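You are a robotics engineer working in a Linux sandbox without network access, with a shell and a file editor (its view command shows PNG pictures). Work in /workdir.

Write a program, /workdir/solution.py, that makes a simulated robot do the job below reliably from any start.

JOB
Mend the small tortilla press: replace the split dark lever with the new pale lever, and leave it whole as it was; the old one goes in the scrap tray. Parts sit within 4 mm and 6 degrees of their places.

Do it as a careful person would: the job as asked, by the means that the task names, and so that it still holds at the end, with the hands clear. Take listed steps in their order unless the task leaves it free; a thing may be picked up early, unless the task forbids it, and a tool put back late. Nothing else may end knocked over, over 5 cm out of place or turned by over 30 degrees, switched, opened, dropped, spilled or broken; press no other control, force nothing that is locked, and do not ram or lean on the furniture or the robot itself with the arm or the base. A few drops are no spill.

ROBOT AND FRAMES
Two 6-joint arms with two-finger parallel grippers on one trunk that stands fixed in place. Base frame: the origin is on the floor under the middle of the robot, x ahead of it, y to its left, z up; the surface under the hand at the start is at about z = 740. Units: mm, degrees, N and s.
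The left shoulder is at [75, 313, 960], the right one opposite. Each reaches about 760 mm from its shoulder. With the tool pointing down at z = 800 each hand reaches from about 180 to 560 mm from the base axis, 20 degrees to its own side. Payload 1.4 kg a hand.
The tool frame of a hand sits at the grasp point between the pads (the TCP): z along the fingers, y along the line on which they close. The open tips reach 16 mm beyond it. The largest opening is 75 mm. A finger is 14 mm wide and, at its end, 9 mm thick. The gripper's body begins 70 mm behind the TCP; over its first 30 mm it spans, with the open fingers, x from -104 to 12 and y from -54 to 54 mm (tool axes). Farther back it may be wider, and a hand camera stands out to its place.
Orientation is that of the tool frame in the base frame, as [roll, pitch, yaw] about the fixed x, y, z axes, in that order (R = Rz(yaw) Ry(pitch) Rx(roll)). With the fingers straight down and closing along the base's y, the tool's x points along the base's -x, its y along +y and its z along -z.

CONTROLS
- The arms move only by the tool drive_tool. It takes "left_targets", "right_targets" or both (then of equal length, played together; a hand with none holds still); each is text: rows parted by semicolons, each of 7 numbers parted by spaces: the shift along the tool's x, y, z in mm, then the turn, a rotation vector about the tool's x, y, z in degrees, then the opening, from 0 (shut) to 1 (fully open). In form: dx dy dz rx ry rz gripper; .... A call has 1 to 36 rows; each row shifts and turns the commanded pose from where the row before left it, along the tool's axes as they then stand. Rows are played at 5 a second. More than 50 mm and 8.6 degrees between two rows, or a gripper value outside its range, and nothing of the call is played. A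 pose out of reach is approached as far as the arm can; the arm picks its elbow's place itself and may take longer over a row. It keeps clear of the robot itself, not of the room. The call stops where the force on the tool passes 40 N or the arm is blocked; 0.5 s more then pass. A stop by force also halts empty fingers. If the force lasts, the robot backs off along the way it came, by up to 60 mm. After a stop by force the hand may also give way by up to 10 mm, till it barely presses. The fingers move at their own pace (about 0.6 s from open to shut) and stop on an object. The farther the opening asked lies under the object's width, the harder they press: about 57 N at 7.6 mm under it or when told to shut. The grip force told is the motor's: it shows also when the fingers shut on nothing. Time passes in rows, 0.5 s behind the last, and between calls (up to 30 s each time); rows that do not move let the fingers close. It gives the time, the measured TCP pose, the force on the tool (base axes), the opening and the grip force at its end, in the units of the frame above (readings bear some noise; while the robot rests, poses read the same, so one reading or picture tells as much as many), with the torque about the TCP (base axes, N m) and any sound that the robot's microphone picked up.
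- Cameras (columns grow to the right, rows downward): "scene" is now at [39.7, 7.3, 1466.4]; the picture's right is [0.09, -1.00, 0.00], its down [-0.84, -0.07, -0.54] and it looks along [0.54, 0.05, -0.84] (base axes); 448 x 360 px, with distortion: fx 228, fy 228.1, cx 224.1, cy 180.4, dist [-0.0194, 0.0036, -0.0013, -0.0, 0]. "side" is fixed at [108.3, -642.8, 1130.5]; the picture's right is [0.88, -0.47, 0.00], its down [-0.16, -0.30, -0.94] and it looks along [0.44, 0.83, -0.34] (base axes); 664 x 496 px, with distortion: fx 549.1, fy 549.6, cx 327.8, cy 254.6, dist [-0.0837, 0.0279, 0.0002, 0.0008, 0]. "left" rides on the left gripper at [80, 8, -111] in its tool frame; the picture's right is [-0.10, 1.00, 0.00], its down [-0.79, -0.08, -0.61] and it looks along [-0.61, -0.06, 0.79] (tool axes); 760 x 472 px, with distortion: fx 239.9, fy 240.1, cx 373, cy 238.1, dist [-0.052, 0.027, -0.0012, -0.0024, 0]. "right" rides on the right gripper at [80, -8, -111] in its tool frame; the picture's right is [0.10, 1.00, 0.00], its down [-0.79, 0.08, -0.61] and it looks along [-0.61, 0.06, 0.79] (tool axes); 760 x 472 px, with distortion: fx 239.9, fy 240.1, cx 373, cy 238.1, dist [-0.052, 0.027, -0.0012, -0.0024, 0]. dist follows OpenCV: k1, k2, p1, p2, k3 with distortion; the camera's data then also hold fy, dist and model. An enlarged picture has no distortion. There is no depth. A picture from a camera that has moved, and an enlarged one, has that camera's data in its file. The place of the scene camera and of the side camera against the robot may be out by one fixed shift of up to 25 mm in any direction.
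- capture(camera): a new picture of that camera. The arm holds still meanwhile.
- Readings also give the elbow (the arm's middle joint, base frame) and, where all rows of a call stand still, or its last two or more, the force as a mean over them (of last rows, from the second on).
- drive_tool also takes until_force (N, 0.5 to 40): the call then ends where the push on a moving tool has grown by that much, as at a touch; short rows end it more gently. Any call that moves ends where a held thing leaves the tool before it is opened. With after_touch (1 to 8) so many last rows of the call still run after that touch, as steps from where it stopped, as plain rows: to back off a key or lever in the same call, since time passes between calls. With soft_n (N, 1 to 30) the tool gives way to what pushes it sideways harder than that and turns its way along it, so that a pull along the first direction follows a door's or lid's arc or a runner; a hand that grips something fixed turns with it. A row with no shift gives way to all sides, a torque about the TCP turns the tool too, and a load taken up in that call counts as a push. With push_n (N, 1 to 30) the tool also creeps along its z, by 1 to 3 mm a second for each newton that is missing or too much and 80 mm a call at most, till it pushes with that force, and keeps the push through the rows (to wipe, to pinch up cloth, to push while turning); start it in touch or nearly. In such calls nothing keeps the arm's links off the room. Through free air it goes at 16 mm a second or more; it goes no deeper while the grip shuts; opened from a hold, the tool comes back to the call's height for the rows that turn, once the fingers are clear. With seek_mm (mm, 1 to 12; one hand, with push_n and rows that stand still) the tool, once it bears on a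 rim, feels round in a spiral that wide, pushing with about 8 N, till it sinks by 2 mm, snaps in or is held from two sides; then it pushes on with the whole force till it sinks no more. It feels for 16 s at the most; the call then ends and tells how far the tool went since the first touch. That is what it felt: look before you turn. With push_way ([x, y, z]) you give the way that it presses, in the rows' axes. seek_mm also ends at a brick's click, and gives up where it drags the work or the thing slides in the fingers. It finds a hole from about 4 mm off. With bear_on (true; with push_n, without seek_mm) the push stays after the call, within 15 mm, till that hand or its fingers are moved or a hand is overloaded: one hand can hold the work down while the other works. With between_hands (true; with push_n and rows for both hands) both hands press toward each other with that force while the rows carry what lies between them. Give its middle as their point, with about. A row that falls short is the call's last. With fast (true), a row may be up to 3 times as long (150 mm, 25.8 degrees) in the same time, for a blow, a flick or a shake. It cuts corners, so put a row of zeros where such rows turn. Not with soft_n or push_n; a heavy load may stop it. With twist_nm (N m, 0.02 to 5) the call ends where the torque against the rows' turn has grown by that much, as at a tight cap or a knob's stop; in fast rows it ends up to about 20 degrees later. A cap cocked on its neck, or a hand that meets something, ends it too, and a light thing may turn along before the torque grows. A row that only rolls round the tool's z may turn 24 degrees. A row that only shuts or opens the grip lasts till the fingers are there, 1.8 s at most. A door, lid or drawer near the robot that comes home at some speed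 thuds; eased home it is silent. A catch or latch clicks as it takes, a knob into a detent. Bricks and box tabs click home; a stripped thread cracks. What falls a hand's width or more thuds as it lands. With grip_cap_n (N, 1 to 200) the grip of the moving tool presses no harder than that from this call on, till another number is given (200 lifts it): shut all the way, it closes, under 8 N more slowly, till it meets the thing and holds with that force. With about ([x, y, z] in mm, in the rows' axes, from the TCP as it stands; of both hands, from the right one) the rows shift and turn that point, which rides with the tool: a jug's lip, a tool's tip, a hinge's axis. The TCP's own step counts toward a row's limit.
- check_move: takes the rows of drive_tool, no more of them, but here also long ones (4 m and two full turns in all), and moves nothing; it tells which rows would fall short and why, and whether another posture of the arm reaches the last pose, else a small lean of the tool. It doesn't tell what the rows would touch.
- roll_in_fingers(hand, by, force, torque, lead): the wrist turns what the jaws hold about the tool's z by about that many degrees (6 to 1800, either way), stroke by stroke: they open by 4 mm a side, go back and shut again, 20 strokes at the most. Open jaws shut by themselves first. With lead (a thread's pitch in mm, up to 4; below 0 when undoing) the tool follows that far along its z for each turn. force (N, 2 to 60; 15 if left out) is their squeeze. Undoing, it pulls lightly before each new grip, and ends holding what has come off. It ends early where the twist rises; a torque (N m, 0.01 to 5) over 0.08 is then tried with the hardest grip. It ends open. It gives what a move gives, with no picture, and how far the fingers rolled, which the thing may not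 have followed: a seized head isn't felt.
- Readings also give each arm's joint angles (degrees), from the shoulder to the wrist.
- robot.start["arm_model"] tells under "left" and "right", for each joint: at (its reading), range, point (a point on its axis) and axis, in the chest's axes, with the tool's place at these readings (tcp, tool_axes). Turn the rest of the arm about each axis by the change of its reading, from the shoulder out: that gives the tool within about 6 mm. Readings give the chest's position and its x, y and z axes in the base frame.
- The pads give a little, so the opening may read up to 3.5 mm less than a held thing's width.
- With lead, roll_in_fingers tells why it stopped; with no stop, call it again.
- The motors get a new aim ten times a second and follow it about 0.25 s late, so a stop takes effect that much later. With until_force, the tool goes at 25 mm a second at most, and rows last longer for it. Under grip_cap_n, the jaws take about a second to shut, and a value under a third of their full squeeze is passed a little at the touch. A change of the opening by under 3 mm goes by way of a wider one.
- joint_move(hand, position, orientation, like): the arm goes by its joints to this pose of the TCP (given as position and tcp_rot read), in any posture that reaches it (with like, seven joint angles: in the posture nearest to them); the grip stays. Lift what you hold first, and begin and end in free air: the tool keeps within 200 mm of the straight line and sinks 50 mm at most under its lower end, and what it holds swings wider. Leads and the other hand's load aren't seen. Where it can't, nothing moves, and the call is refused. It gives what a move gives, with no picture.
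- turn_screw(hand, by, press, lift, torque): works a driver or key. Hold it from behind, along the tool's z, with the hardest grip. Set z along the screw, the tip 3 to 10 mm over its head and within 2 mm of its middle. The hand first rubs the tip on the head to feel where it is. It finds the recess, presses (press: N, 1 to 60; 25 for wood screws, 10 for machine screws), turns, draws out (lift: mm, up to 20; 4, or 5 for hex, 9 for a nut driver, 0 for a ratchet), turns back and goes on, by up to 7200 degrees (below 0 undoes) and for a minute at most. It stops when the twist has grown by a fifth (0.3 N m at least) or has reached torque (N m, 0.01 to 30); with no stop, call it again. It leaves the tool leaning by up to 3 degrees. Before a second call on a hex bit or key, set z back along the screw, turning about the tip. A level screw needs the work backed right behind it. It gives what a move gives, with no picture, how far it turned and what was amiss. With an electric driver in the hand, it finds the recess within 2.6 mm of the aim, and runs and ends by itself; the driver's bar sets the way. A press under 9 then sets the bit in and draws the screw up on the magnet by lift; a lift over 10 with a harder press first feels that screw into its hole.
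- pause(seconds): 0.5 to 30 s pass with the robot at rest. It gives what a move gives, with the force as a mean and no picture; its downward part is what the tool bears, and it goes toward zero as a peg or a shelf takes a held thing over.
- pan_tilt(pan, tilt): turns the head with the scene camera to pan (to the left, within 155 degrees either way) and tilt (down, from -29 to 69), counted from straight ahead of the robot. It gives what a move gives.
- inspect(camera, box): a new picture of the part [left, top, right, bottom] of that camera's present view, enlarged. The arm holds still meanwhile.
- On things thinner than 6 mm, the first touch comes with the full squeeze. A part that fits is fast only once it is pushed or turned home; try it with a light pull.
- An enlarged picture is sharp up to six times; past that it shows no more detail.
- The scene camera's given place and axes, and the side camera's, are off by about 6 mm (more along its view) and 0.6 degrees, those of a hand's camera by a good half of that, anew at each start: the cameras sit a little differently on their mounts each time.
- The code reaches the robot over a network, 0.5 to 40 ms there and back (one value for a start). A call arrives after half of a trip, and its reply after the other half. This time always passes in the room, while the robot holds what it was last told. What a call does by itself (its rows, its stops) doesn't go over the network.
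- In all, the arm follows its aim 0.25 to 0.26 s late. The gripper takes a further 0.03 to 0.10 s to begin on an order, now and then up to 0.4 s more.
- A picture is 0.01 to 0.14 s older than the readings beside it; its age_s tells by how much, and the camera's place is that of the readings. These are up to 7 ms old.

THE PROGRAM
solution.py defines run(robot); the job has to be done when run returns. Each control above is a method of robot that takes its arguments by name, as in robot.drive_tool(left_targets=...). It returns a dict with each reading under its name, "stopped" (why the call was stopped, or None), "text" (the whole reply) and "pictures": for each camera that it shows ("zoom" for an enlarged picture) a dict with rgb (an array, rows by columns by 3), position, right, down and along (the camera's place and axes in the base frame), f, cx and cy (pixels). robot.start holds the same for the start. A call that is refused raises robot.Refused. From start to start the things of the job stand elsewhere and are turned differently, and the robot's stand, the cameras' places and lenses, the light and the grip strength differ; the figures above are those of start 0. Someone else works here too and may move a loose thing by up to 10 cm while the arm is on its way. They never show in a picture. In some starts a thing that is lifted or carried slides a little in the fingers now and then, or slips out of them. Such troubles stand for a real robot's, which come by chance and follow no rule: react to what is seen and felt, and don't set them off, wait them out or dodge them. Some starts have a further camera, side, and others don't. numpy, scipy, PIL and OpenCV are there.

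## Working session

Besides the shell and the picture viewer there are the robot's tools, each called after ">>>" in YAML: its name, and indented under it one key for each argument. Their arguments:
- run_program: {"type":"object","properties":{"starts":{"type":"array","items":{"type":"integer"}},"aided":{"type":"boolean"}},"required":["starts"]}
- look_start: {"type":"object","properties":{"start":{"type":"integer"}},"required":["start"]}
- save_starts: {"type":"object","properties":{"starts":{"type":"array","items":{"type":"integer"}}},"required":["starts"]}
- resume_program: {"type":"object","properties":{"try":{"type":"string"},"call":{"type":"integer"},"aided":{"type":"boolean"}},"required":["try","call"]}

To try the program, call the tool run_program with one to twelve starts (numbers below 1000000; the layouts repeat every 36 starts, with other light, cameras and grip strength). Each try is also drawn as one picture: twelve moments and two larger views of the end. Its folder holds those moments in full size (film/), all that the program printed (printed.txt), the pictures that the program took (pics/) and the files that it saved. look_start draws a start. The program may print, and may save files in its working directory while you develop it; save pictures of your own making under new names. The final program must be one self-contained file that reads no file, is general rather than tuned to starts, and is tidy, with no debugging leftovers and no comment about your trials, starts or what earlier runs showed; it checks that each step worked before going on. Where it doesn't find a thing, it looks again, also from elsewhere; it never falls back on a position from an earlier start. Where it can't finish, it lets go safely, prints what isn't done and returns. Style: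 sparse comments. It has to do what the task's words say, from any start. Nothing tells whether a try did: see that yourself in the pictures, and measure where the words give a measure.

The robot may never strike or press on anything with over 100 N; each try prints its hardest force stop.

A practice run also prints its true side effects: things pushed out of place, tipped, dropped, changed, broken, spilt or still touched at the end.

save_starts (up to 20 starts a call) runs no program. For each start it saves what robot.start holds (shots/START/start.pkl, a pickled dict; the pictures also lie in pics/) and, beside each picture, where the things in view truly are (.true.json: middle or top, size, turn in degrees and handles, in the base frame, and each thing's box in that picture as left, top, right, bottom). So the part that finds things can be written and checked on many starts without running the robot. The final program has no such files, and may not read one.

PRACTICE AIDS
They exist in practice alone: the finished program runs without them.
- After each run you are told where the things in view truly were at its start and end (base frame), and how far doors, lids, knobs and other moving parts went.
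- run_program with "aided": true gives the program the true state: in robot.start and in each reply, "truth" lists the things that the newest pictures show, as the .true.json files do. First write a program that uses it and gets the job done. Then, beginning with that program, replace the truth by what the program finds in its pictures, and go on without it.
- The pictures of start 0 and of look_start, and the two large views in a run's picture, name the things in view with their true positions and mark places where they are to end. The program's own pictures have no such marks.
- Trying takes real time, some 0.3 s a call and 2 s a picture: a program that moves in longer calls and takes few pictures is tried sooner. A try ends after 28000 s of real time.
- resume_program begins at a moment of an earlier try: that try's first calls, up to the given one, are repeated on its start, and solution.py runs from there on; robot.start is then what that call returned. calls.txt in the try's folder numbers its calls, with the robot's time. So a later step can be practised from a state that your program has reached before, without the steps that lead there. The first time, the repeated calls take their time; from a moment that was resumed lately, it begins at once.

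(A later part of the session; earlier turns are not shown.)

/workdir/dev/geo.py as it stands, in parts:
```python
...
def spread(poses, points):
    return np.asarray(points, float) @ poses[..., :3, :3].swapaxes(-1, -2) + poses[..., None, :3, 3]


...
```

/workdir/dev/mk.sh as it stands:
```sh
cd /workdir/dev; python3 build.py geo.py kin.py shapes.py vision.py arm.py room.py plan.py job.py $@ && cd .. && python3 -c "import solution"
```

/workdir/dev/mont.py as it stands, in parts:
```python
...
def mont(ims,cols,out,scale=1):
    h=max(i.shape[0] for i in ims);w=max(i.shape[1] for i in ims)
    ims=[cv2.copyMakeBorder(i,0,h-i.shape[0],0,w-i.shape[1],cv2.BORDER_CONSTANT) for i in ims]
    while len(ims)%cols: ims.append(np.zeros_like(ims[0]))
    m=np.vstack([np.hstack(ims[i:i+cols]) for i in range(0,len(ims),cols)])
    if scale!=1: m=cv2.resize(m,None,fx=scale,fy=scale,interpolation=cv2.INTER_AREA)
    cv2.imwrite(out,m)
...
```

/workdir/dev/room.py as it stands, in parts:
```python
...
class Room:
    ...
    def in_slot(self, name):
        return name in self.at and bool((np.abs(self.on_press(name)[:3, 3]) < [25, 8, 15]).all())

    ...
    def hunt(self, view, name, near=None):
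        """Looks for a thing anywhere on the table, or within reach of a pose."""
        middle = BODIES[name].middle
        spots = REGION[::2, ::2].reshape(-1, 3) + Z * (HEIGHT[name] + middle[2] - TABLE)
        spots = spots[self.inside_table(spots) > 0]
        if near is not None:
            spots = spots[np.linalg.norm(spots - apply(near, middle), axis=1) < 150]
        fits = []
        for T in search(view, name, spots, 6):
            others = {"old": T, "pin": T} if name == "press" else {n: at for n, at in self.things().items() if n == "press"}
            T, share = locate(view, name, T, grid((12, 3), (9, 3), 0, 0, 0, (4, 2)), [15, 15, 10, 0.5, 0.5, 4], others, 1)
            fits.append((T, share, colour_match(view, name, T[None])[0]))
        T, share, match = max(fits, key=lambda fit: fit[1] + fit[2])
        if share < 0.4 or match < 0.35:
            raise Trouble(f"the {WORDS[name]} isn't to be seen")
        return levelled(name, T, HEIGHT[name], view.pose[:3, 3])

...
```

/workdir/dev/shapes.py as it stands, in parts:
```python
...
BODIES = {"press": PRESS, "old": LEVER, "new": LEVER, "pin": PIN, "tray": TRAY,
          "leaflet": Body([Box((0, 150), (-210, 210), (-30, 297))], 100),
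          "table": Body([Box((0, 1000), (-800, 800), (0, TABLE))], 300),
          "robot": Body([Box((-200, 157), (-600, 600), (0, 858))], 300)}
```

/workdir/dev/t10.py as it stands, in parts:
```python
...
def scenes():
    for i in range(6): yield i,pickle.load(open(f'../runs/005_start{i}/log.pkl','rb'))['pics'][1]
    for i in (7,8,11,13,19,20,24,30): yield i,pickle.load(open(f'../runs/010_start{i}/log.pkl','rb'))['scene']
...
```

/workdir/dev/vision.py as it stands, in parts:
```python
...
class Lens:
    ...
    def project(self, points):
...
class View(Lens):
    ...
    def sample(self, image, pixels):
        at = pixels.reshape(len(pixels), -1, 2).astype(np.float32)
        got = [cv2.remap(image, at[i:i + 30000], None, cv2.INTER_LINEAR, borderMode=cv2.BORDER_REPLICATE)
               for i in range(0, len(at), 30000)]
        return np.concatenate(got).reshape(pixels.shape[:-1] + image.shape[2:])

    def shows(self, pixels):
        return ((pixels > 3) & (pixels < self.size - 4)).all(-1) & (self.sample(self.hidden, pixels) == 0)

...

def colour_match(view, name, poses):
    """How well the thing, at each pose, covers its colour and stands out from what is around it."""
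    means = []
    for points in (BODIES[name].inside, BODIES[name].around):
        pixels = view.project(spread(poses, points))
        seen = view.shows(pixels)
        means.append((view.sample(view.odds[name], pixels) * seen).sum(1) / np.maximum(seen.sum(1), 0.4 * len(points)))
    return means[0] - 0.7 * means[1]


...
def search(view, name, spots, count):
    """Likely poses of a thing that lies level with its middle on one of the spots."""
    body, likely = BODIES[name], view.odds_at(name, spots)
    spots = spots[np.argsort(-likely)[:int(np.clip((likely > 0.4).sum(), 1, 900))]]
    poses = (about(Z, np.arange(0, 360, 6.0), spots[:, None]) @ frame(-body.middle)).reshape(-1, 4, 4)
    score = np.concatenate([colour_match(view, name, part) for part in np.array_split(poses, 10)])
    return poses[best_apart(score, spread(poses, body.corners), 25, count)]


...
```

```bash
cd /workdir/dev; cat job.py; cat dbg.py; cat t14.py t10.py t5.py truth.py
```

```text
from plan import *


# ---------------------------------------------------------------- the job

KNOB_GRIP = grip((0, -59, 7), 90, 30)
KNOB = np.array([0.0, -45.5, 0.0])
CHEEK_HOLE = np.array([0.0, -24.0, 0.0])
DRAWN = 56.5
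FORK = np.array([[x, y, z] for x in (-25, 60) for y in (-118, 45) for z in (-30, 18)])


class Job:
    def __init__(self, robot):
        self.left, self.right = self.arms = Arm(robot, "left"), Arm(robot, "right")
        self.room = Room(robot)
        self.calibrated = set()

    # ---- getting about

    def travel(self, arm, goal):
        arm.swing(route(self.room, arm, goal))

    def rise(self, arm, up):
        arm.glide(vantage(self.room, arm, arm.pose, 0, up), step=7)

    def park(self, arm):
        side = 1 if arm is self.left else -1
        rest = grip((250, side * 480, 980), side * 43, 20)
        if arm.miss(rest) > 50:
            self.travel(arm, rest)

    def take_turn(self, arm):
        self.park(self.right if arm is self.left else self.left)

    # ---- seeing

    def survey(self):
        for arm in self.arms:
            self.park(arm)
        self.room.survey()

    def calibrate(self, arm):
        """Matches the arm's readings to the room by a look at the press."""
        room = self.room
        self.take_turn(arm)
        middle = apply(room.at["press"], [110, 0, 0])
        for swerve, back in ((0, 70), (-30, 90), (30, 50)):
            spot = grip(middle, heading(middle - BASE[arm.hand]) + swerve, 12)
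            reachable = [b for b in range(back, 300, 15) if arm.leeway(frame(Z * 80 + b * inward(arm, spot)) @ spot) > 15]
            self.travel(arm, frame(Z * 80 + reachable[0] * inward(arm, spot)) @ spot)
            arm.relax()
            arm.learn_mount()
            view = arm.look()
            fits = []
            for tilt in grid(0, 0, 0, (4, 4), (4, 4), 0)[[4, 1, 3, 5, 7]]:
                T = nudge(room.at["press"], PRESS.middle, tilt)
                for offsets, count in ((grid((60, 4), (60, 4), 0, 0, 0, (9, 3)), 5), (grid((8, 2), (8, 2), 0, 0, 0, 0), 2)):
                    T, share = locate(view, "press", T, offsets, [20, 20, 20, 5, 5, 5], {"old": T, "pin": T}, count)
                fits.append((T, share))
                if share > 0.72:
                    break
            T, share = max(fits, key=lambda fit: fit[1])
            if share > 0.62:
                arm.learn_pose(room.at["press"] @ inv(T) @ arm.pose)
                self.calibrated.add(arm)
                return
        raise Trouble(f"the {arm.hand} hand doesn't see the press")

    def in_sight(self, arm):
        return {**self.room.things(), **({arm.load: arm.pose @ arm.hold} if arm.load else {})}

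    def see_load(self, arm, view):
        if not 22 < arm.width < 32:
            raise Trouble(f"the {WORDS[arm.load]} has left the fingers")
        T, share = locate(view, arm.load, arm.pose @ arm.hold, grid((30, 2), 0, (4, 4), 0, (12, 3), 0),
                          [15, 1, 3, 1, 8, 1], self.room.things(), centre=inv(arm.hold)[:3, 3])
        if share > 0.5:
            arm.hold = inv(arm.pose) @ T

    def see(self, arm, name, view=None):
        """Finds a thing again from the hand, also if it has been moved. Tells how far off it was."""
        room = self.room
        view = view or arm.look()
        if arm.load:
            self.see_load(arm, view)
        before = start = room.at[name]
        doubt = [12, 12, 8, 2, 2, 3] if name == "press" else [12, 12, 3, 0.7, 0.7, 3]
        for again in (False, True):
            if again:
                start = room.hunt(view, name, before)
                room.move(name, start)
            T, share = locate(view, name, start, grid((24, 2), (15, 3), 0, 0, 0, (3, 1.5)), doubt, self.in_sight(arm))
            if share > 0.56 and colour_match(view, name, T[None])[0] > 0.2:
                break
        else:
            raise Trouble(f"the {WORDS[name]} isn't where it was")
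        if name == "press":
            flat = about(Z, heading(T[:, 0]), (*T[:2, 3], HEIGHT[name]))
            arm.learn_pose(flat @ inv(T) @ arm.pose)
            view.pose, T = arm.pose @ arm.mount, flat
        room.move(name, T)
        return np.linalg.norm(apply(T, BODIES[name].corners) - apply(before, BODIES[name].corners), axis=1).max()

    def see_fork(self, arm, zoom=True):
        """Measures the press with its pin and the lever in its slot."""
        room = self.room
        view = arm.look(apply(room.at["press"], FORK), 25) if zoom else arm.look()
        moved = self.see(arm, "press", view)
        end_on = view.pose[2, 3] < HEIGHT["press"] + 80
        T, share = locate(view, "pin", room.at["pin"], grid(0, 0 if end_on else (12, 1.5), 0, (9, 3), 0, (4, 2)),
                          [0.3, 0.5 if end_on else 5, 0.3, 5, 0, 4], self.in_sight(arm), 2,
                          apply(inv(room.on_press("pin")), CHEEK_HOLE))
        if share > 0.4 and view.odds_at("pin", apply(T, [KNOB]))[0] > 0.5:
            room.at["pin"] = T
        for name in filter(room.in_slot, ("old", "new")):
            T, share = locate(view, name, room.at[name], grid((14, 1), 0, 0, 0, 0, 0), [5, 1, 0.7, 0.5, 0.7, 1],
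                              room.things(), 2)
            if share > 0.5:
                room.at[name] = T
        return moved

    # ---- the pin

    def pin_out(self):
        return KNOB[1] - apply(self.room.on_press("pin"), KNOB)[1]

    def look_at_pin(self):
        arm, room = self.left, self.room
        self.take_turn(arm)
        arm.opening = AJAR
        for _ in range(3):
            self.travel(arm, vantage(room, arm, room.at["press"] @ grip((0, -10 - self.pin_out() / 2, 0), 90, 15), 20, 65))
            arm.relax()
            if self.see_fork(arm, False) < 20:
                return

    def grasp_knob(self):
        arm, room = self.left, self.room
        self.travel(arm, frame(Z * 30) @ room.at["pin"] @ KNOB_GRIP)
        arm.relax()
        if self.see(arm, "press") > 15:
            raise Trouble("the press was moved")
        arm.glide(room.at["pin"] @ KNOB_GRIP, step=6)
        for _ in range(3):
            arm.settle(room.at["pin"] @ KNOB_GRIP)
            self.see_fork(arm)
            if arm.miss(room.at["pin"] @ KNOB_GRIP) < 1.3:
                break
        arm.fingers(0, grip_cap_n=22)
        if not 20 < arm.width < 26:
            raise Trouble("the fingers missed the pin's knob")

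    def slide_pin(self, stops):
        """Moves the held pin along its hole, stop by stop, and watches that the press stays put."""
        arm, room = self.left, self.room
        for out in stops:
            held = inv(arm.pose) @ room.at["pin"]
            goal = room.at["press"] @ frame(-Y * out) @ inv(held)
            arm.glide(goal, step=2.5)
            arm.settle(goal, tries=2)
            before = room.at["press"]
            now = arm.pose @ held
            room.at["pin"] = now
            moved = self.see_fork(arm)
            if moved > 6:
                raise Trouble("the pin sticks")

    def let_knob_go(self):
        self.left.fingers(34)
        self.left.fingers(AJAR)
        self.rise(self.left, 35)

    def draw_pin(self):
        self.look_at_pin()
        if self.pin_out() < DRAWN - 1:
            self.grasp_knob()
            self.slide_pin([out for out in (15, 38) if out > self.pin_out() + 5] + [DRAWN])
            self.let_knob_go()
            self.look_at_pin()

    def drive_pin(self):
        self.look_at_pin()
        if self.lever_seated() and self.pin_out() > 1.5:
            self.grasp_knob()
            out = self.pin_out()
            self.slide_pin([out] + [stop for stop in (46, 30, 15) if stop < out - 3] + [-1])
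            self.let_knob_go()
            self.look_at_pin()

    # ---- the levers

    def lever_seated(self):
        return self.room.in_slot("new") and abs(self.room.on_press("new")[0, 3]) < 2.2

    def see_lever(self, arm, name):
        return self.see_fork(arm, False) if self.room.in_slot(name) else self.see(arm, name)

    def pick(self, arm, name, hold):
        room = self.room
        self.take_turn(arm)
        arm.opening = AJAR
        self.travel(arm, vantage(room, arm, room.at[name] @ hold, max(hold[0, 3] - 50, 20), 55))
        arm.relax()
        if self.see_lever(arm, name) > 30:
            return False
        self.travel(arm, frame(Z * 32) @ room.at[name] @ hold)
        arm.relax()
        if self.see_lever(arm, name) > 15:
            return False
        arm.glide(room.at[name] @ hold, step=7)
        arm.settle(room.at[name] @ hold, 1.0 if room.in_slot(name) else 2.0)
        arm.fingers(0, grip_cap_n=200)
        if not 23 < arm.width < 30:
            raise Trouble(f"the fingers missed the {WORDS[name]}")
        seen = inv(room.at.pop(name)) @ arm.pose
        arm.load = name
        arm.hold = inv(grip(seen[:3, 3] * [1, 0, 1], 180 * (hold[0, 0] > 0), np.degrees(np.arccos(-seen[2, 2]))))
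        arm.glide(frame(Z * 40) @ arm.pose, step=5)
        self.see_load(arm, arm.look())
        return True

    def release(self, arm):
        self.room.at[arm.load] = arm.pose @ arm.hold
        arm.load = None
        arm.fingers(36)
        arm.fingers(AJAR)
        self.rise(arm, 45)

    def lay(self, arm, place):
        self.travel(arm, frame(Z * 40) @ place @ inv(arm.hold))
        self.see_load(arm, arm.look())
        goal = frame(Z * 1.5) @ place @ inv(arm.hold)
        arm.glide(frame(Z * 30) @ goal, goal, step=7)
        arm.settle(goal, 2.5, 2)
        name = arm.load
        self.release(arm)
        self.room.at[name] = place

    def scrap(self, arm, place):
        room = self.room
        within = inv(room.at["tray"]) @ place
        for _ in range(3):
            self.travel(arm, vantage(room, arm, room.at["tray"] @ within @ inv(arm.hold), 70, 75))
            if self.see(arm, "tray") < 25:
                break
        self.lay(arm, room.at["tray"] @ within)

    def seat(self, arm):
        room = self.room

        def above(height):
            return room.at["press"] @ frame((-0.3, 0, height)) @ inv(arm.hold)

        for _ in range(3):
            self.travel(arm, vantage(room, arm, above(0), 20, 55))
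            arm.relax()
            if self.see(arm, "press") < 15:
                break
        for height in (38, 22, 1.5):
            arm.glide(above(height), step=4)
            for _ in range(4):
                arm.settle(above(height), tries=3)
                self.see(arm, "press")
                off = inv(room.at["press"]) @ arm.pose @ arm.hold
                if (np.abs(off[:3, 3] - Z * height) < [1.2, 0.8, 2]).all():
                    break
            if abs(off[2, 3] - height) > 6:
                raise Trouble("the lever doesn't go between the cheeks")
        self.release(arm)

    def move_lever(self, name):
        room = self.room
        if name == "new":
            goals, extra = room.at["press"][None], 2.0 * ~SHOWS_HOLE_END
        else:
            goals, extra = room.at["tray"] @ about(Z, [0, 180], Z * 18) @ frame(-LEVER.middle), 0
        arm, hold, place, final = plan_move(room, self.arms, name, goals, extra)
        if self.pick(arm, name, hold):
            if not final:
                self.lay(arm, place)
            elif name == "old":
                self.scrap(arm, place)
            else:
                self.seat(arm)

    # ---- the whole

    def left_to_do(self):
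        return [words for words, done in (("the dark lever isn't in the scrap tray", self.room.in_tray("old")),
                                          ("the pale lever isn't in its place", self.lever_seated()),
                                          ("the pin isn't home", self.pin_out() < 1.5)) if not done]

    def step(self):
        room = self.room
        if self.lever_seated() and room.in_tray("old"):
            self.drive_pin()
        elif self.pin_out() < DRAWN - 1:
            self.draw_pin()
        else:
            self.move_lever("new" if room.in_tray("old") else "old")

    def work(self):
        self.survey()
        for arm in (self.right, self.left):
            self.calibrate(arm)
        for _ in range(12):
            if not self.left_to_do():
                break
            self.step()
        self.survey()
        print(self.left_to_do())


def run(robot):
    Job(robot).work()
from job import *
import pickle, sys
np.set_printoptions(precision=1, suppress=True, linewidth=200)
COL={'table':(0,200,230),'new':(200,255,255),'old':(40,40,40),'press':(30,70,140),'tray':(150,150,150),'pin':(0,0,255),'leaflet':(255,200,200)}
def six(T): return np.r_[T[:3,3],turn_of(T)]
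def flat(x,y,z,a): return about(Z,a,(x,y,z))
def s6(T): return ' '.join('%.1f'%v for v in six(T))
class D: n=0; view=None; im=None; log=[]; depth=0; time=0; calls=0; job=None; truth={}
def log(*a):
    D.log.append('%5.0f %3d '%(D.time,D.calls)+'  '*D.depth+' '.join(str(x) for x in a))
def flush():
    if D.view is not None: cv2.imwrite('d%03d.jpg'%D.n,D.im,[1,88])
    open('log.txt','w').write('\n'.join(D.log)+'\n')
_locate=locate
def locate(view,name,T,offsets,doubt,others,count=3,centre=None):
    R,q=_locate(view,name,T,offsets,doubt,others,count,centre)
    if view is not D.view:
        flush();D.view=view;D.n+=1;D.im=view.rgb[:,:,::-1].copy()
        D.im[view.hidden>0]=D.im[view.hidden>0]*0.8+np.array([40,0,0])
        cv2.putText(D.im,str(D.n),(4,22),0,0.8,(0,0,255),2)
        pickle.dump(dict(png=cv2.imencode('.png',view.rgb)[1],f=view.focus[0],fy=view.focus[1],cx=view.centre[0],cy=view.centre[1],dist=view.dist,pose=view.pose,hidden=np.packbits(view.hidden>0),name=name,T=T,others=dict(others),at=dict(D.job.room.at),tc=[a.table_colour for a in D.job.arms]+[D.job.room.table_colour]),open('d%03d.pkl'%D.n,'wb'))
    m=colour_match(view,name,R[None])[0]
    if count>1 or q+m>1.1:
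        p=view.contour(name,R,others)[0]
        for u in view.project(p): cv2.circle(D.im,tuple(np.round(u*8).astype(int)),7,{'press':(0,255,0),'pin':(255,255,0),'tray':(0,255,255)}.get(name,(255,0,255)),-1,cv2.LINE_AA,3)
        log('#%d'%D.n,name,'q%.2f c%.2f'%(q,m),'d',s6(inv(T)@R))
    return R,q
def traced(cls,name,post=None):
    f=getattr(cls,name)
    def g(self,*a,**k):
        if not post: log(name,*[x.hand if isinstance(x,Arm) else x for x in a if isinstance(x,(Arm,str,list))])
        D.depth+=1
        try: r=f(self,*a,**k)
        except Exception as e:
            if not getattr(e,'told',0): log('!!',name,repr(e));e.told=1
            raise
        finally: D.depth-=1
        if post: post(self,r,*a)
        return r
    setattr(cls,name,g)
for n in 'survey calibrate look_at_pin grasp_knob slide_pin let_knob_go draw_pin drive_pin pick lay scrap seat move_lever release recover'.split():
    if hasattr(Job,n): traced(Job,n)
def _fork(j,r,arm,*a):
    m=j.room;log('fork out %.1f'%j.pin_out(),'pin',s6(m.on_press('pin')),*[n+' '+s6(m.on_press(n)) for n in ('old','new') if m.in_slot(n)],'tcp',(inv(m.at['press'])@arm.pose)[:3,3],'moved %.1f'%r)
traced(Job,'see_fork',_fork)
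traced(Job,'see_load',lambda j,r,arm,v:log('hold',inv(arm.hold)[:3,3],'pitch %.1f'%np.degrees(np.arccos(-arm.hold[2,2])),'w',arm.width,'on press',s6(inv(j.room.at['press'])@arm.pose@arm.hold)))
traced(Arm,'settle',lambda a,r,T,*x:log('settle %.1f'%a.miss(T),(inv(T)@a.pose)[:3,3],'F',a.reply[a.hand+'_ft_force']))
traced(Arm,'fingers',lambda a,r,o:log('fingers',o,a.width,a.reply[a.hand+'_gripper_force']))
traced(Arm,'learn_mount',lambda a,r:log('mount',a.mount[:3,3]))
traced(Arm,'learn_pose',lambda a,r,T:log('bias',a.bias[3:],a.shift) if a not in D.job.calibrated else 0)
_plan=plan_move
def plan_move(room,arms,name,goals,extra):
    r=_plan(room,arms,name,goals,extra);g=r[1]
    log('plan',r[0].hand,'x',g[0,3],'tw',180*(g[0,0]>0),'p',round(np.degrees(np.arccos(-g[2,2]))),'from',room.at[name][:3,3],round(heading(room.at[name][:,0])),'to',r[2][:3,3],round(heading(r[2][:,0])),r[3])
    return r
class Spy:
    def __init__(s,robot): s.r=robot
    def __getattr__(s,k):
        v=getattr(s.r,k)
        if not callable(v) or k=='Refused': return v
        def g(**a):
            r=v(**a);D.calls+=1;D.time=r.get('time',D.time)
            for t in r.get('truth',()): D.truth[t['name']]=t
            if r.get('stopped'): log('STOPPED',r['stopped'],r['text'][:300].replace('\n',' / '))
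            for key in r:
                if 'sound' in key or 'heard' in key or 'micro' in key: log('SOUND',key,r[key])
            return r
        return g
_init=Job.__init__
def _i(self,robot): D.job=self;_init(self,robot)
Job.__init__=_i
_run=run
def run(robot):
    try: _run(Spy(robot))
    finally: flush()
from job import *
from t5 import poses
from t10 import scenes
import time
np.set_printoptions(precision=0, suppress=True, linewidth=200)
class Fake:
    def __init__(s,p,st): s.p=p;s.start=st
    def pan_tilt(s,**k): pass
    def capture(s,camera): return {'pictures':{'scene':s.p}}
    def inspect(s,**k): return {'pictures':{'zoom':s.p}}
from truth import start
for i,p in scenes():
    t0=time.time();j=Job(Fake(p,start(i)));m=j.room;m.survey();P,N,Tr=poses(i)
    o=f'{i} {time.time()-t0:.1f}s'
    for n,T in (('press',P),('new',N),('tray',Tr)): o+=f' {n} {(apply(m.at[n],BODIES[n].middle)-apply(T,BODIES[n].middle))[:2]}'
    o+=f" {m.in_slot('old')} leaf {m.at['leaflet'][:2,3]-Tr[:2,3]} {heading(m.at['leaflet'][:,0]):.0f}"
    m.at['pin']=P@frame(-Y*56)
    for name in ('old','new'):
        for k in range(3):
            t0=time.time()
            goals, extra = (m.at["press"][None], 2.0 * ~SHOWS_HOLE_END) if name=='new' else (m.at["tray"] @ about(Z, [0, 180], Z * 18) @ frame(-LEVER.middle), 0)
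            try: a,g,pl,fin=plan_move(m,j.arms,name,goals,extra)
            except Trouble as e: o+=' X';break
            o+=f' |{name} {a.hand[0]} {g[0,3]:.0f}/{180*(g[0,0]>0)}/{np.degrees(np.arccos(-g[2,2])):.0f}'+('' if fin else f' {apply(pl,X*121)[:2]} {heading(pl[:,0]):.0f} {time.time()-t0:.0f}s')
            m.at[name]=pl
            if fin: break
    print(o)
from vision import *
import pickle
from t5 import poses
from mont import mont
import glob
def scenes():
    for i in range(6): yield i,pickle.load(open(f'../runs/005_start{i}/log.pkl','rb'))['pics'][1]
    for i in (7,8,11,13,19,20,24,30): yield i,pickle.load(open(f'../runs/010_start{i}/log.pkl','rb'))['scene']
if __name__=='__main__':
  ims=[]
  for i,p in scenes():
    v=View(p,camera_pose(p));P,N,Tr=poses(i)
    if i>5: ims.append(p['rgb'][:,:,::-1])
    log=np.log(cv2.GaussianBlur(p['rgb'].astype(np.float32),(0,0),0.8)+3)
    c=np.dstack([log[...,0]-log[...,1],log[...,1]-log[...,2],log[...,1]])
    N2,_=locate(v,LEVER,N,grid((20,3),(20,3),0,0,0,0),[20,20,.1,.1,.1,2]);d=frame((N2-N)[:3,3])
    yel=c[...,1]>0.75*np.percentile(c[...,1],97)
    ref=np.median(c[yel],0)
    o=f'{i:2d} {d[:2,3].round()} tab {ref} lo {np.percentile(c[yel][:,2]-ref[2],2):.2f}'
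    for n,T,pts in (('pale',N,[[x,0,14] for x in range(0,200,10)]),('dark',P,[[x,0,14] for x in range(0,200,10)]),('lid',P,[[x,y,-32] for x in range(40,190,10) for y in (-50,50)]),('tray',Tr,[[x,y,4] for x in range(-100,150,10) for y in (-15,15)]),('knob',P,[[0,-45,8]])):
        o+=f' {n} '+','.join('%.2f'%u for u in np.median(v.sample(c,v.project(apply(d@T,pts))),0)-[0,0,ref[2]])
    print(o)
  mont(ims,4,'/tmp/m.png')
from kin import *
from shapes import *
from truth import *
np.set_printoptions(precision=1,suppress=True)
def flat(x,y,z,a): return about(Z,a,(x,y,z))
def poses(i):
    T=truth(i);L=T['split dark lever'];n=T['new pale lever'];t=T['scrap tray']
    return flat(*L['centre'][:2],838,L['yaw'])@frame((-135.5,0,0)),flat(*n['centre'],n['yaw'])@frame((-135.5,0,0)),flat(*t['centre'][:2],740,t['yaw']+90)
import pickle, json, glob
def truth(i):
    T={}
    for f in glob.glob(f'/workdir/shots/{i}/pics/*.true.json'):
        for t in json.load(open(f))['things']:
            T[t['name']]=t
    return T
def start(i):
    return pickle.load(open(f'/workdir/shots/{i}/start.pkl','rb'))
```

```bash
cd /workdir/dev; cat > t15.py <<'E'
from job import *
from t10 import scenes
from mont import mont
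ims=[p['rgb'][:,:,::-1] for i,p in scenes() if i in (2,5,24,0)]
print(ims[0].shape)
mont(ims,2,'/tmp/m.png')
E
python3 t15.py; cat mont.py build.py
```

```text
(358, 448, 3)
import sys, cv2, numpy as np
def mont(ims,cols,out,scale=1):
    h=max(i.shape[0] for i in ims);w=max(i.shape[1] for i in ims)
    ims=[cv2.copyMakeBorder(i,0,h-i.shape[0],0,w-i.shape[1],cv2.BORDER_CONSTANT) for i in ims]
    while len(ims)%cols: ims.append(np.zeros_like(ims[0]))
    m=np.vstack([np.hstack(ims[i:i+cols]) for i in range(0,len(ims),cols)])
    if scale!=1: m=cv2.resize(m,None,fx=scale,fy=scale,interpolation=cv2.INTER_AREA)
    cv2.imwrite(out,m)
if __name__=='__main__':
    mont([cv2.imread(f) for f in sys.argv[4:]],int(sys.argv[2]),sys.argv[1],float(sys.argv[3]))
import sys,re
out=[]
mods=[m[:-3] for m in sys.argv[1:]]
for f in sys.argv[1:]:
    s=open('/workdir/dev/'+f).read()
    s=''.join(l for l in s.splitlines(True) if not re.match(r'from (%s) import \*'%'|'.join(mods),l))
    out.append(s.strip('\n'))
open('/workdir/solution.py','w').write('\n\n\n'.join(out)+'\n')
```

View /tmp/m.png

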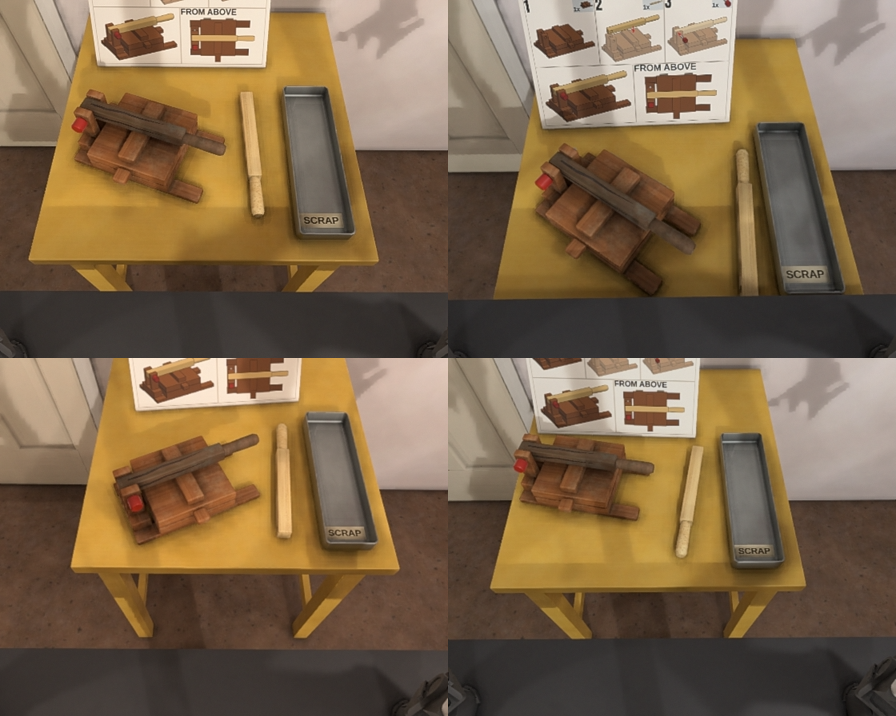

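```bash
cd /workdir/dev; python3 - <<'E'
import re
s=open('vision.py').read()
s=s.replace('''def colour_match(view, name, poses):
    """How well the thing, at each pose, covers its colour and stands out from what is around it."""
    means = []
    for points in (BODIES[name].inside, BODIES[name].around):
        pixels = view.project(spread(poses, points))
        seen = view.shows(pixels)
        means.append((view.sample(view.odds[name], pixels) * seen).sum(1) / np.maximum(seen.sum(1), 0.4 * len(points)))
    return means[0] - 0.7 * means[1]
''','''def colour_match(view, name, poses, least=0.4):
    """How well the thing, at each pose, covers its colour and stands out. At least that share must be in view."""
    means = []
    for points in (BODIES[name].inside, BODIES[name].around):
        pixels = view.project(spread(poses, points))
        seen = view.shows(pixels)
        means.append((view.sample(view.odds[name], pixels) * seen).sum(1) / np.maximum(seen.sum(1), least * len(points)))
    return means[0] - 0.7 * means[1]
''')
s=s.replace("np.concatenate([colour_match(view, name, part) for part","np.concatenate([colour_match(view, name, part, 1) for part")
open('vision.py','w').write(s)
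s=open('room.py').read()
s=s.replace("colour_match(view, name, T[None])[0]))","colour_match(view, name, T[None], 1)[0]))")
open('room.py','w').write(s)
s=open('t14.py').read()
s=s.replace('''o+=f" {m.in_slot('old')} leaf''','''if 'leaflet' in m.at: o+=f" {m.in_slot('old')} leaf''')
open('t14.py','w').write(s)
E
time python3 t14.py
```

```text
0 3.3s press [ -6. -12.] new [ -6. -14.] tray [  3. -20.] True leaf [268. 282.] -0 |old r 160/180/30 |new l 120/180/30
1 3.0s press [-11.   1.] new [-10.  -1.] tray [-1. -6.] True leaf [239. 260.] 5 |old l 120/0/24 [315. 100.] -90 3s |old r 120/180/24 |new l 62/0/24
2 3.1s press [-15.  -7.] new [-12. -11.] tray [ -2. -20.] True leaf [190. 298.] 1 |old r 120/180/24 |new l 120/0/10
3 2.8s press [-13.  11.] new [-15.  12.] tray [-4. 11.] True leaf [250. 325.] -3 |old l 160/180/30 |new l 160/0/17
4 3.0s press [ 12. -13.] new [ 14. -14.] tray [ 15. -15.] True leaf [272. 280.] -1 |old r 160/180/30 |new l 120/0/24
5 3.1s press [-3. 26.] new [-6. 22.] tray [ 8. 12.] |old l 120/0/24 [360. -80.] -90 1s |old r 120/180/24 |new r 120/0/17 [ 450. -160.] 0 3s |new l 62/0/30
7 2.9s press [ -6. -14.] new [-10. -10.] tray [  8. -20.] True leaf [226. 182.] -4 |old r 120/180/24 |new r 120/0/17 [ 375. -200.] -10 3s |new l 62/0/24
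8 2.8s press [-13.  -4.] new [-11.  -4.] tray [-1. -5.] True leaf [203. 284.] -0 |old l 62/0/40 |new r 120/180/17 [405.  40.] -40 4s |new l 62/0/17
11 2.7s press [25. -0.] new [29. -7.] tray [ 36. -23.] True leaf [287. 242.] 4 |old l 120/0/17 [ 315. -120.] -90 1s |old r 120/180/24 |new r 120/0/17 [ 420. -200.] -20 4s |new l 62/0/24
13 2.8s press [-23.  -1.] new [-20.  -1.] tray [ -7. -11.] True leaf [168. 295.] 0 |old l 120/0/24 [330.  60.] -80 2s |old r 120/180/24 |new r 120/180/17 [375. -80.] -50 4s |new l 62/0/17
19 2.9s press [-10.  10.] new [-13.   9.] tray [-6. -3.] True leaf [221. 248.] 1 |old r 120/180/24 |new r 120/180/24
20 2.7s press [-4. 17.] new [-4. 15.] tray [ 0. 12.] True leaf [250. 310.] 3 |old r 160/180/30 |new l 120/0/17 [345.   0.] 30 5s |new l 62/180/17
24 2.6s press [11. 14.] new [10. 10.] tray [18.  5.] True leaf [223. 270.] -3 X X
30 2.9s press [ 3. 13.] new [ 2. 14.] tray [10. 12.] True leaf [237. 295.] -3 |old l 80/0/30 |new l 62/0/17
real	1m21.758s
user	1m17.292s
sys	0m4.469s
```

```bash
cd /workdir/dev; sh mk.sh dbg.py
```

```text
(no output)
```

>>> run_program:
  starts: [30]
  aided: true

```text
start 30: the program crashed; ended at 74 s after 38 calls; force stops 0; side effects: mend press is still touched; picture: runs/012_start30/film.png
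truly, at the start (base frame, mm): small tortilla press middle [495.0, 195.0, 798.0], turned -58.0 degrees; new pale lever middle [423.0, -37.0, 754.0], turned -8.0 degrees; red-knobbed pivot pin middle [424.0, 292.0, 838.0], turned -58.0 degrees; split dark lever middle [504.0, 182.0, 838.0], turned -58.0 degrees; mend tray top [462.0, -150.0, 744.0], turned -90.0 degrees; scrap tray middle [462.0, -150.0, 757.0], turned -90.0 degrees; small tortilla press lid middle [489.0, 201.0, 797.0], turned to -0.0 degrees (shut 0.0, open 105.0)
truly, at the end (base frame, mm): small tortilla press middle [495.0, 195.0, 798.0], turned -58.0 degrees; new pale lever middle [423.0, -37.0, 754.0], turned -8.0 degrees; red-knobbed pivot pin middle [424.0, 292.0, 838.0], turned -58.0 degrees; split dark lever middle [504.0, 182.0, 838.0], turned -58.0 degrees; mend tray top [462.0, -150.0, 744.0], turned -90.0 degrees; small tortilla press lid middle [489.0, 201.0, 797.0], turned to -0.0 degrees (shut 0.0, open 105.0); leaflet middle [781.0, 126.0, 873.0], turned -94.0 degrees; scrap tray middle [462.0, -150.0, 757.0], turned -90.0 degrees
truly, parts that move: small tortilla press lid turns from 0 (shut) to 105 (open) degrees: -0 at the start, -0 to -0 on the way, -0 at the end
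Traceback (most recent call last):
  File "solution.py", line 1223, in run
    try: _run(Spy(robot))
         ~~~~^^^^^^^^^^^^
  File "solution.py", line 1148, in run
    Job(robot).work()
    ~~~~~~~~~~~~~~~^^
  File "solution.py", line 1142, in work
    self.step()
    ~~~~~~~~~^^
  File "solution.py", line 1131, in step
    self.draw_pin()
    ~~~~~~~~~~~~~^^
  File "solution.py", line 1182, in g
    try: r=f(self,*a,**k)
           ~^^^^^^^^^^^^^
  File "solution.py", line 1009, in draw_pin
    self.grasp_knob()
    ~~~~~~~~~~~~~~~^^
  File "solution.py", line 1182, in g
    try: r=f(self,*a,**k)
           ~^^^^^^^^^^^^^
  File "solution.py", line 984, in grasp_knob
    raise Trouble("the fingers missed the pin's knob")
<run_path>.Trouble: the fingers missed the pin's knob
```

```bash
cd /workdir/runs/012_start30; ls | head -50; cat log.txt
```

```text
calls.txt
d001.jpg
d001.pkl
d002.jpg
d002.pkl
d003.jpg
d003.pkl
d004.jpg
d004.pkl
d005.jpg
d005.pkl
d006.jpg
d006.pkl
d007.jpg
d007.pkl
film
film.png
log.txt
pics
printed.txt
solution.py
    1   1 survey
   11   5   #1 press q0.71 c0.65 d 7.2 1.4 -1.6 -0.0 0.0 -4.1
   11   5   #1 press q0.69 c0.65 d -6.1 8.4 -1.8 -0.0 0.0 1.8
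   11   5   #1 tray q0.67 c0.64 d -3.6 0.0 -6.1 -0.0 0.1 -0.3
   11   5   #1 tray q0.67 c0.63 d 3.6 -0.0 -6.1 0.0 -0.1 -0.3
   11   5   #1 tray q0.57 c0.53 d -11.4 -0.6 -3.8 0.0 0.0 -0.3
   11   5   #1 new q0.94 c0.95 d -5.2 1.4 -0.2 -0.0 0.0 -2.2
   11   5   #1 new q0.70 c0.96 d 5.3 -2.8 -0.9 0.0 -0.0 -1.4
   11   5   #1 new q0.92 c0.94 d 22.1 4.5 2.6 -0.0 0.0 -2.2
   11   5   #1 new q0.44 c0.84 d 14.8 0.5 0.1 0.0 -0.0 -1.1
   11   5   #1 new q0.65 c0.82 d -13.9 7.4 0.7 -0.0 0.0 -2.3
   11   5   #1 new q0.63 c0.78 d -8.6 3.1 0.3 0.0 -0.0 -1.9
   11   5 calibrate right
   23   8   mount [  81.6   -7.8 -106.5]
   23   9   #2 press q0.68 c0.64 d 24.3 -24.0 -15.5 1.0 -2.8 1.4
   23   9   #2 press q0.68 c0.68 d -0.1 1.2 -1.4 -0.5 -0.2 -0.2
   23   9   #2 press q0.62 c0.65 d 27.7 -31.4 -5.5 0.6 -0.7 2.9
   23   9   #2 press q0.79 c0.74 d -3.3 11.2 -14.1 0.0 -2.2 -1.6
   23   9   bias [-4.1  1.3  1.8] [-11.2   9.2   0.3]
   23   9 calibrate left
   40  13   mount [  82.1    2.8 -114.8]
   40  14   #3 press q0.55 c0.66 d 4.4 -9.6 -5.0 -2.6 -0.9 -1.9
   40  14   #3 press q0.55 c0.66 d -0.0 -0.1 0.1 -0.1 0.1 0.1
   40  14   #3 press q0.56 c0.66 d 4.4 -11.9 -4.9 1.3 -0.8 -2.0
   40  14   #3 press q0.55 c0.66 d -0.0 -0.3 0.3 0.0 0.1 0.1
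   40  14   #3 press q0.42 c0.65 d 7.0 -17.5 8.5 2.5 2.5 -1.9
   40  14   #3 press q0.49 c0.62 d 0.5 -2.9 5.6 1.6 0.7 0.2
   40  14   #3 press q0.65 c0.66 d 5.6 -10.8 -10.9 -2.0 -2.1 -1.6
   40  14   #3 press q0.68 c0.66 d -0.0 0.0 -0.0 0.0 -0.0 -0.0
   40  14   #3 press q0.47 c0.65 d 6.3 -17.9 0.8 0.9 0.8 -1.5
   40  14   #3 press q0.49 c0.65 d 1.0 -0.1 1.7 -0.1 0.7 0.1
   40  14   bias [-2.7  0.4 -1.5] [-8.5 15.1  2.6]
   40  14 draw_pin
   40  14   look_at_pin
   50  17       #4 press q0.75 c0.58 d -1.3 0.3 0.1 0.2 0.0 0.2
   50  17       #4 pin q0.88 c0.54 d 0.4 -0.8 -1.9 -4.3 -0.1 -1.0
   50  17       #4 old q0.83 c0.85 d 0.3 0.2 -0.1 0.0 -0.1 0.0
   50  17     fork out 0.7 pin 0.4 -0.8 -1.9 -4.3 -0.1 -1.0 old 0.3 0.2 -0.1 0.0 -0.1 0.0 tcp [  1.5 -31.   63.1] moved 1.9
   50  17   grasp_knob
   54  20     #5 press q0.81 c0.60 d 1.7 -0.4 0.2 -0.2 -0.1 -0.2
   63  28     settle 2.8 [-1.9 -1.  -1.7] F [0.2, 0.1, -0.4]
   63  29       #6 press q0.78 c0.59 d -0.4 -0.1 0.5 -0.1 -0.0 -0.0
   63  29       #6 pin q0.94 c0.64 d -0.5 -0.0 1.0 2.6 0.0 1.2
   63  29       #6 old q0.78 c0.24 d -0.2 0.3 0.4 -0.0 0.0 -0.1
   63  29     fork out 0.7 pin -0.1 -0.7 -0.9 -1.7 -0.0 0.2 old 0.1 0.5 0.3 0.0 -0.0 -0.1 tcp [  0.8 -58.1  11.2] moved 0.5
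   71  36     settle 1.3 [-1.   0.7  0.4] F [-0.1, -0.2, 1.0]
   71  37       #7 press q0.78 c0.62 d -0.5 0.2 -0.1 0.0 -0.1 0.1
   71  37       #7 pin q0.92 c0.65 d 0.0 0.0 0.0 0.1 -0.0 -0.1
   71  37       #7 old q0.83 c0.23 d -0.1 0.1 -0.0 -0.0 -0.0 -0.1
   71  37     fork out 0.7 pin -0.1 -0.7 -0.9 -1.6 -0.0 0.1 old 0.1 0.6 0.3 -0.0 -0.0 -0.1 tcp [ -0.1 -58.6   8.1] moved 0.8
   74  38     fingers 0 29.9 18.5
   74  38     !! grasp_knob Trouble("the fingers missed the pin's knob")
```

```bash
cd /workdir/runs/012_start30; python3 ../../dev/mont.py /tmp/m.png 2 1 d003.jpg d004.jpg d005.jpg d007.jpg; ls film; tail -3 calls.txt | cut -c1-600
```

```text
00_0s.png
01_11s.png
02_11s.png
03_22s.png
04_34s.png
05_39s.png
06_49s.png
07_55s.png
08_60s.png
09_65s.png
10_71s.png
11_74s.png
36 70.6 s drive_tool
37 70.6 s inspect
38 73.8 s drive_tool
```

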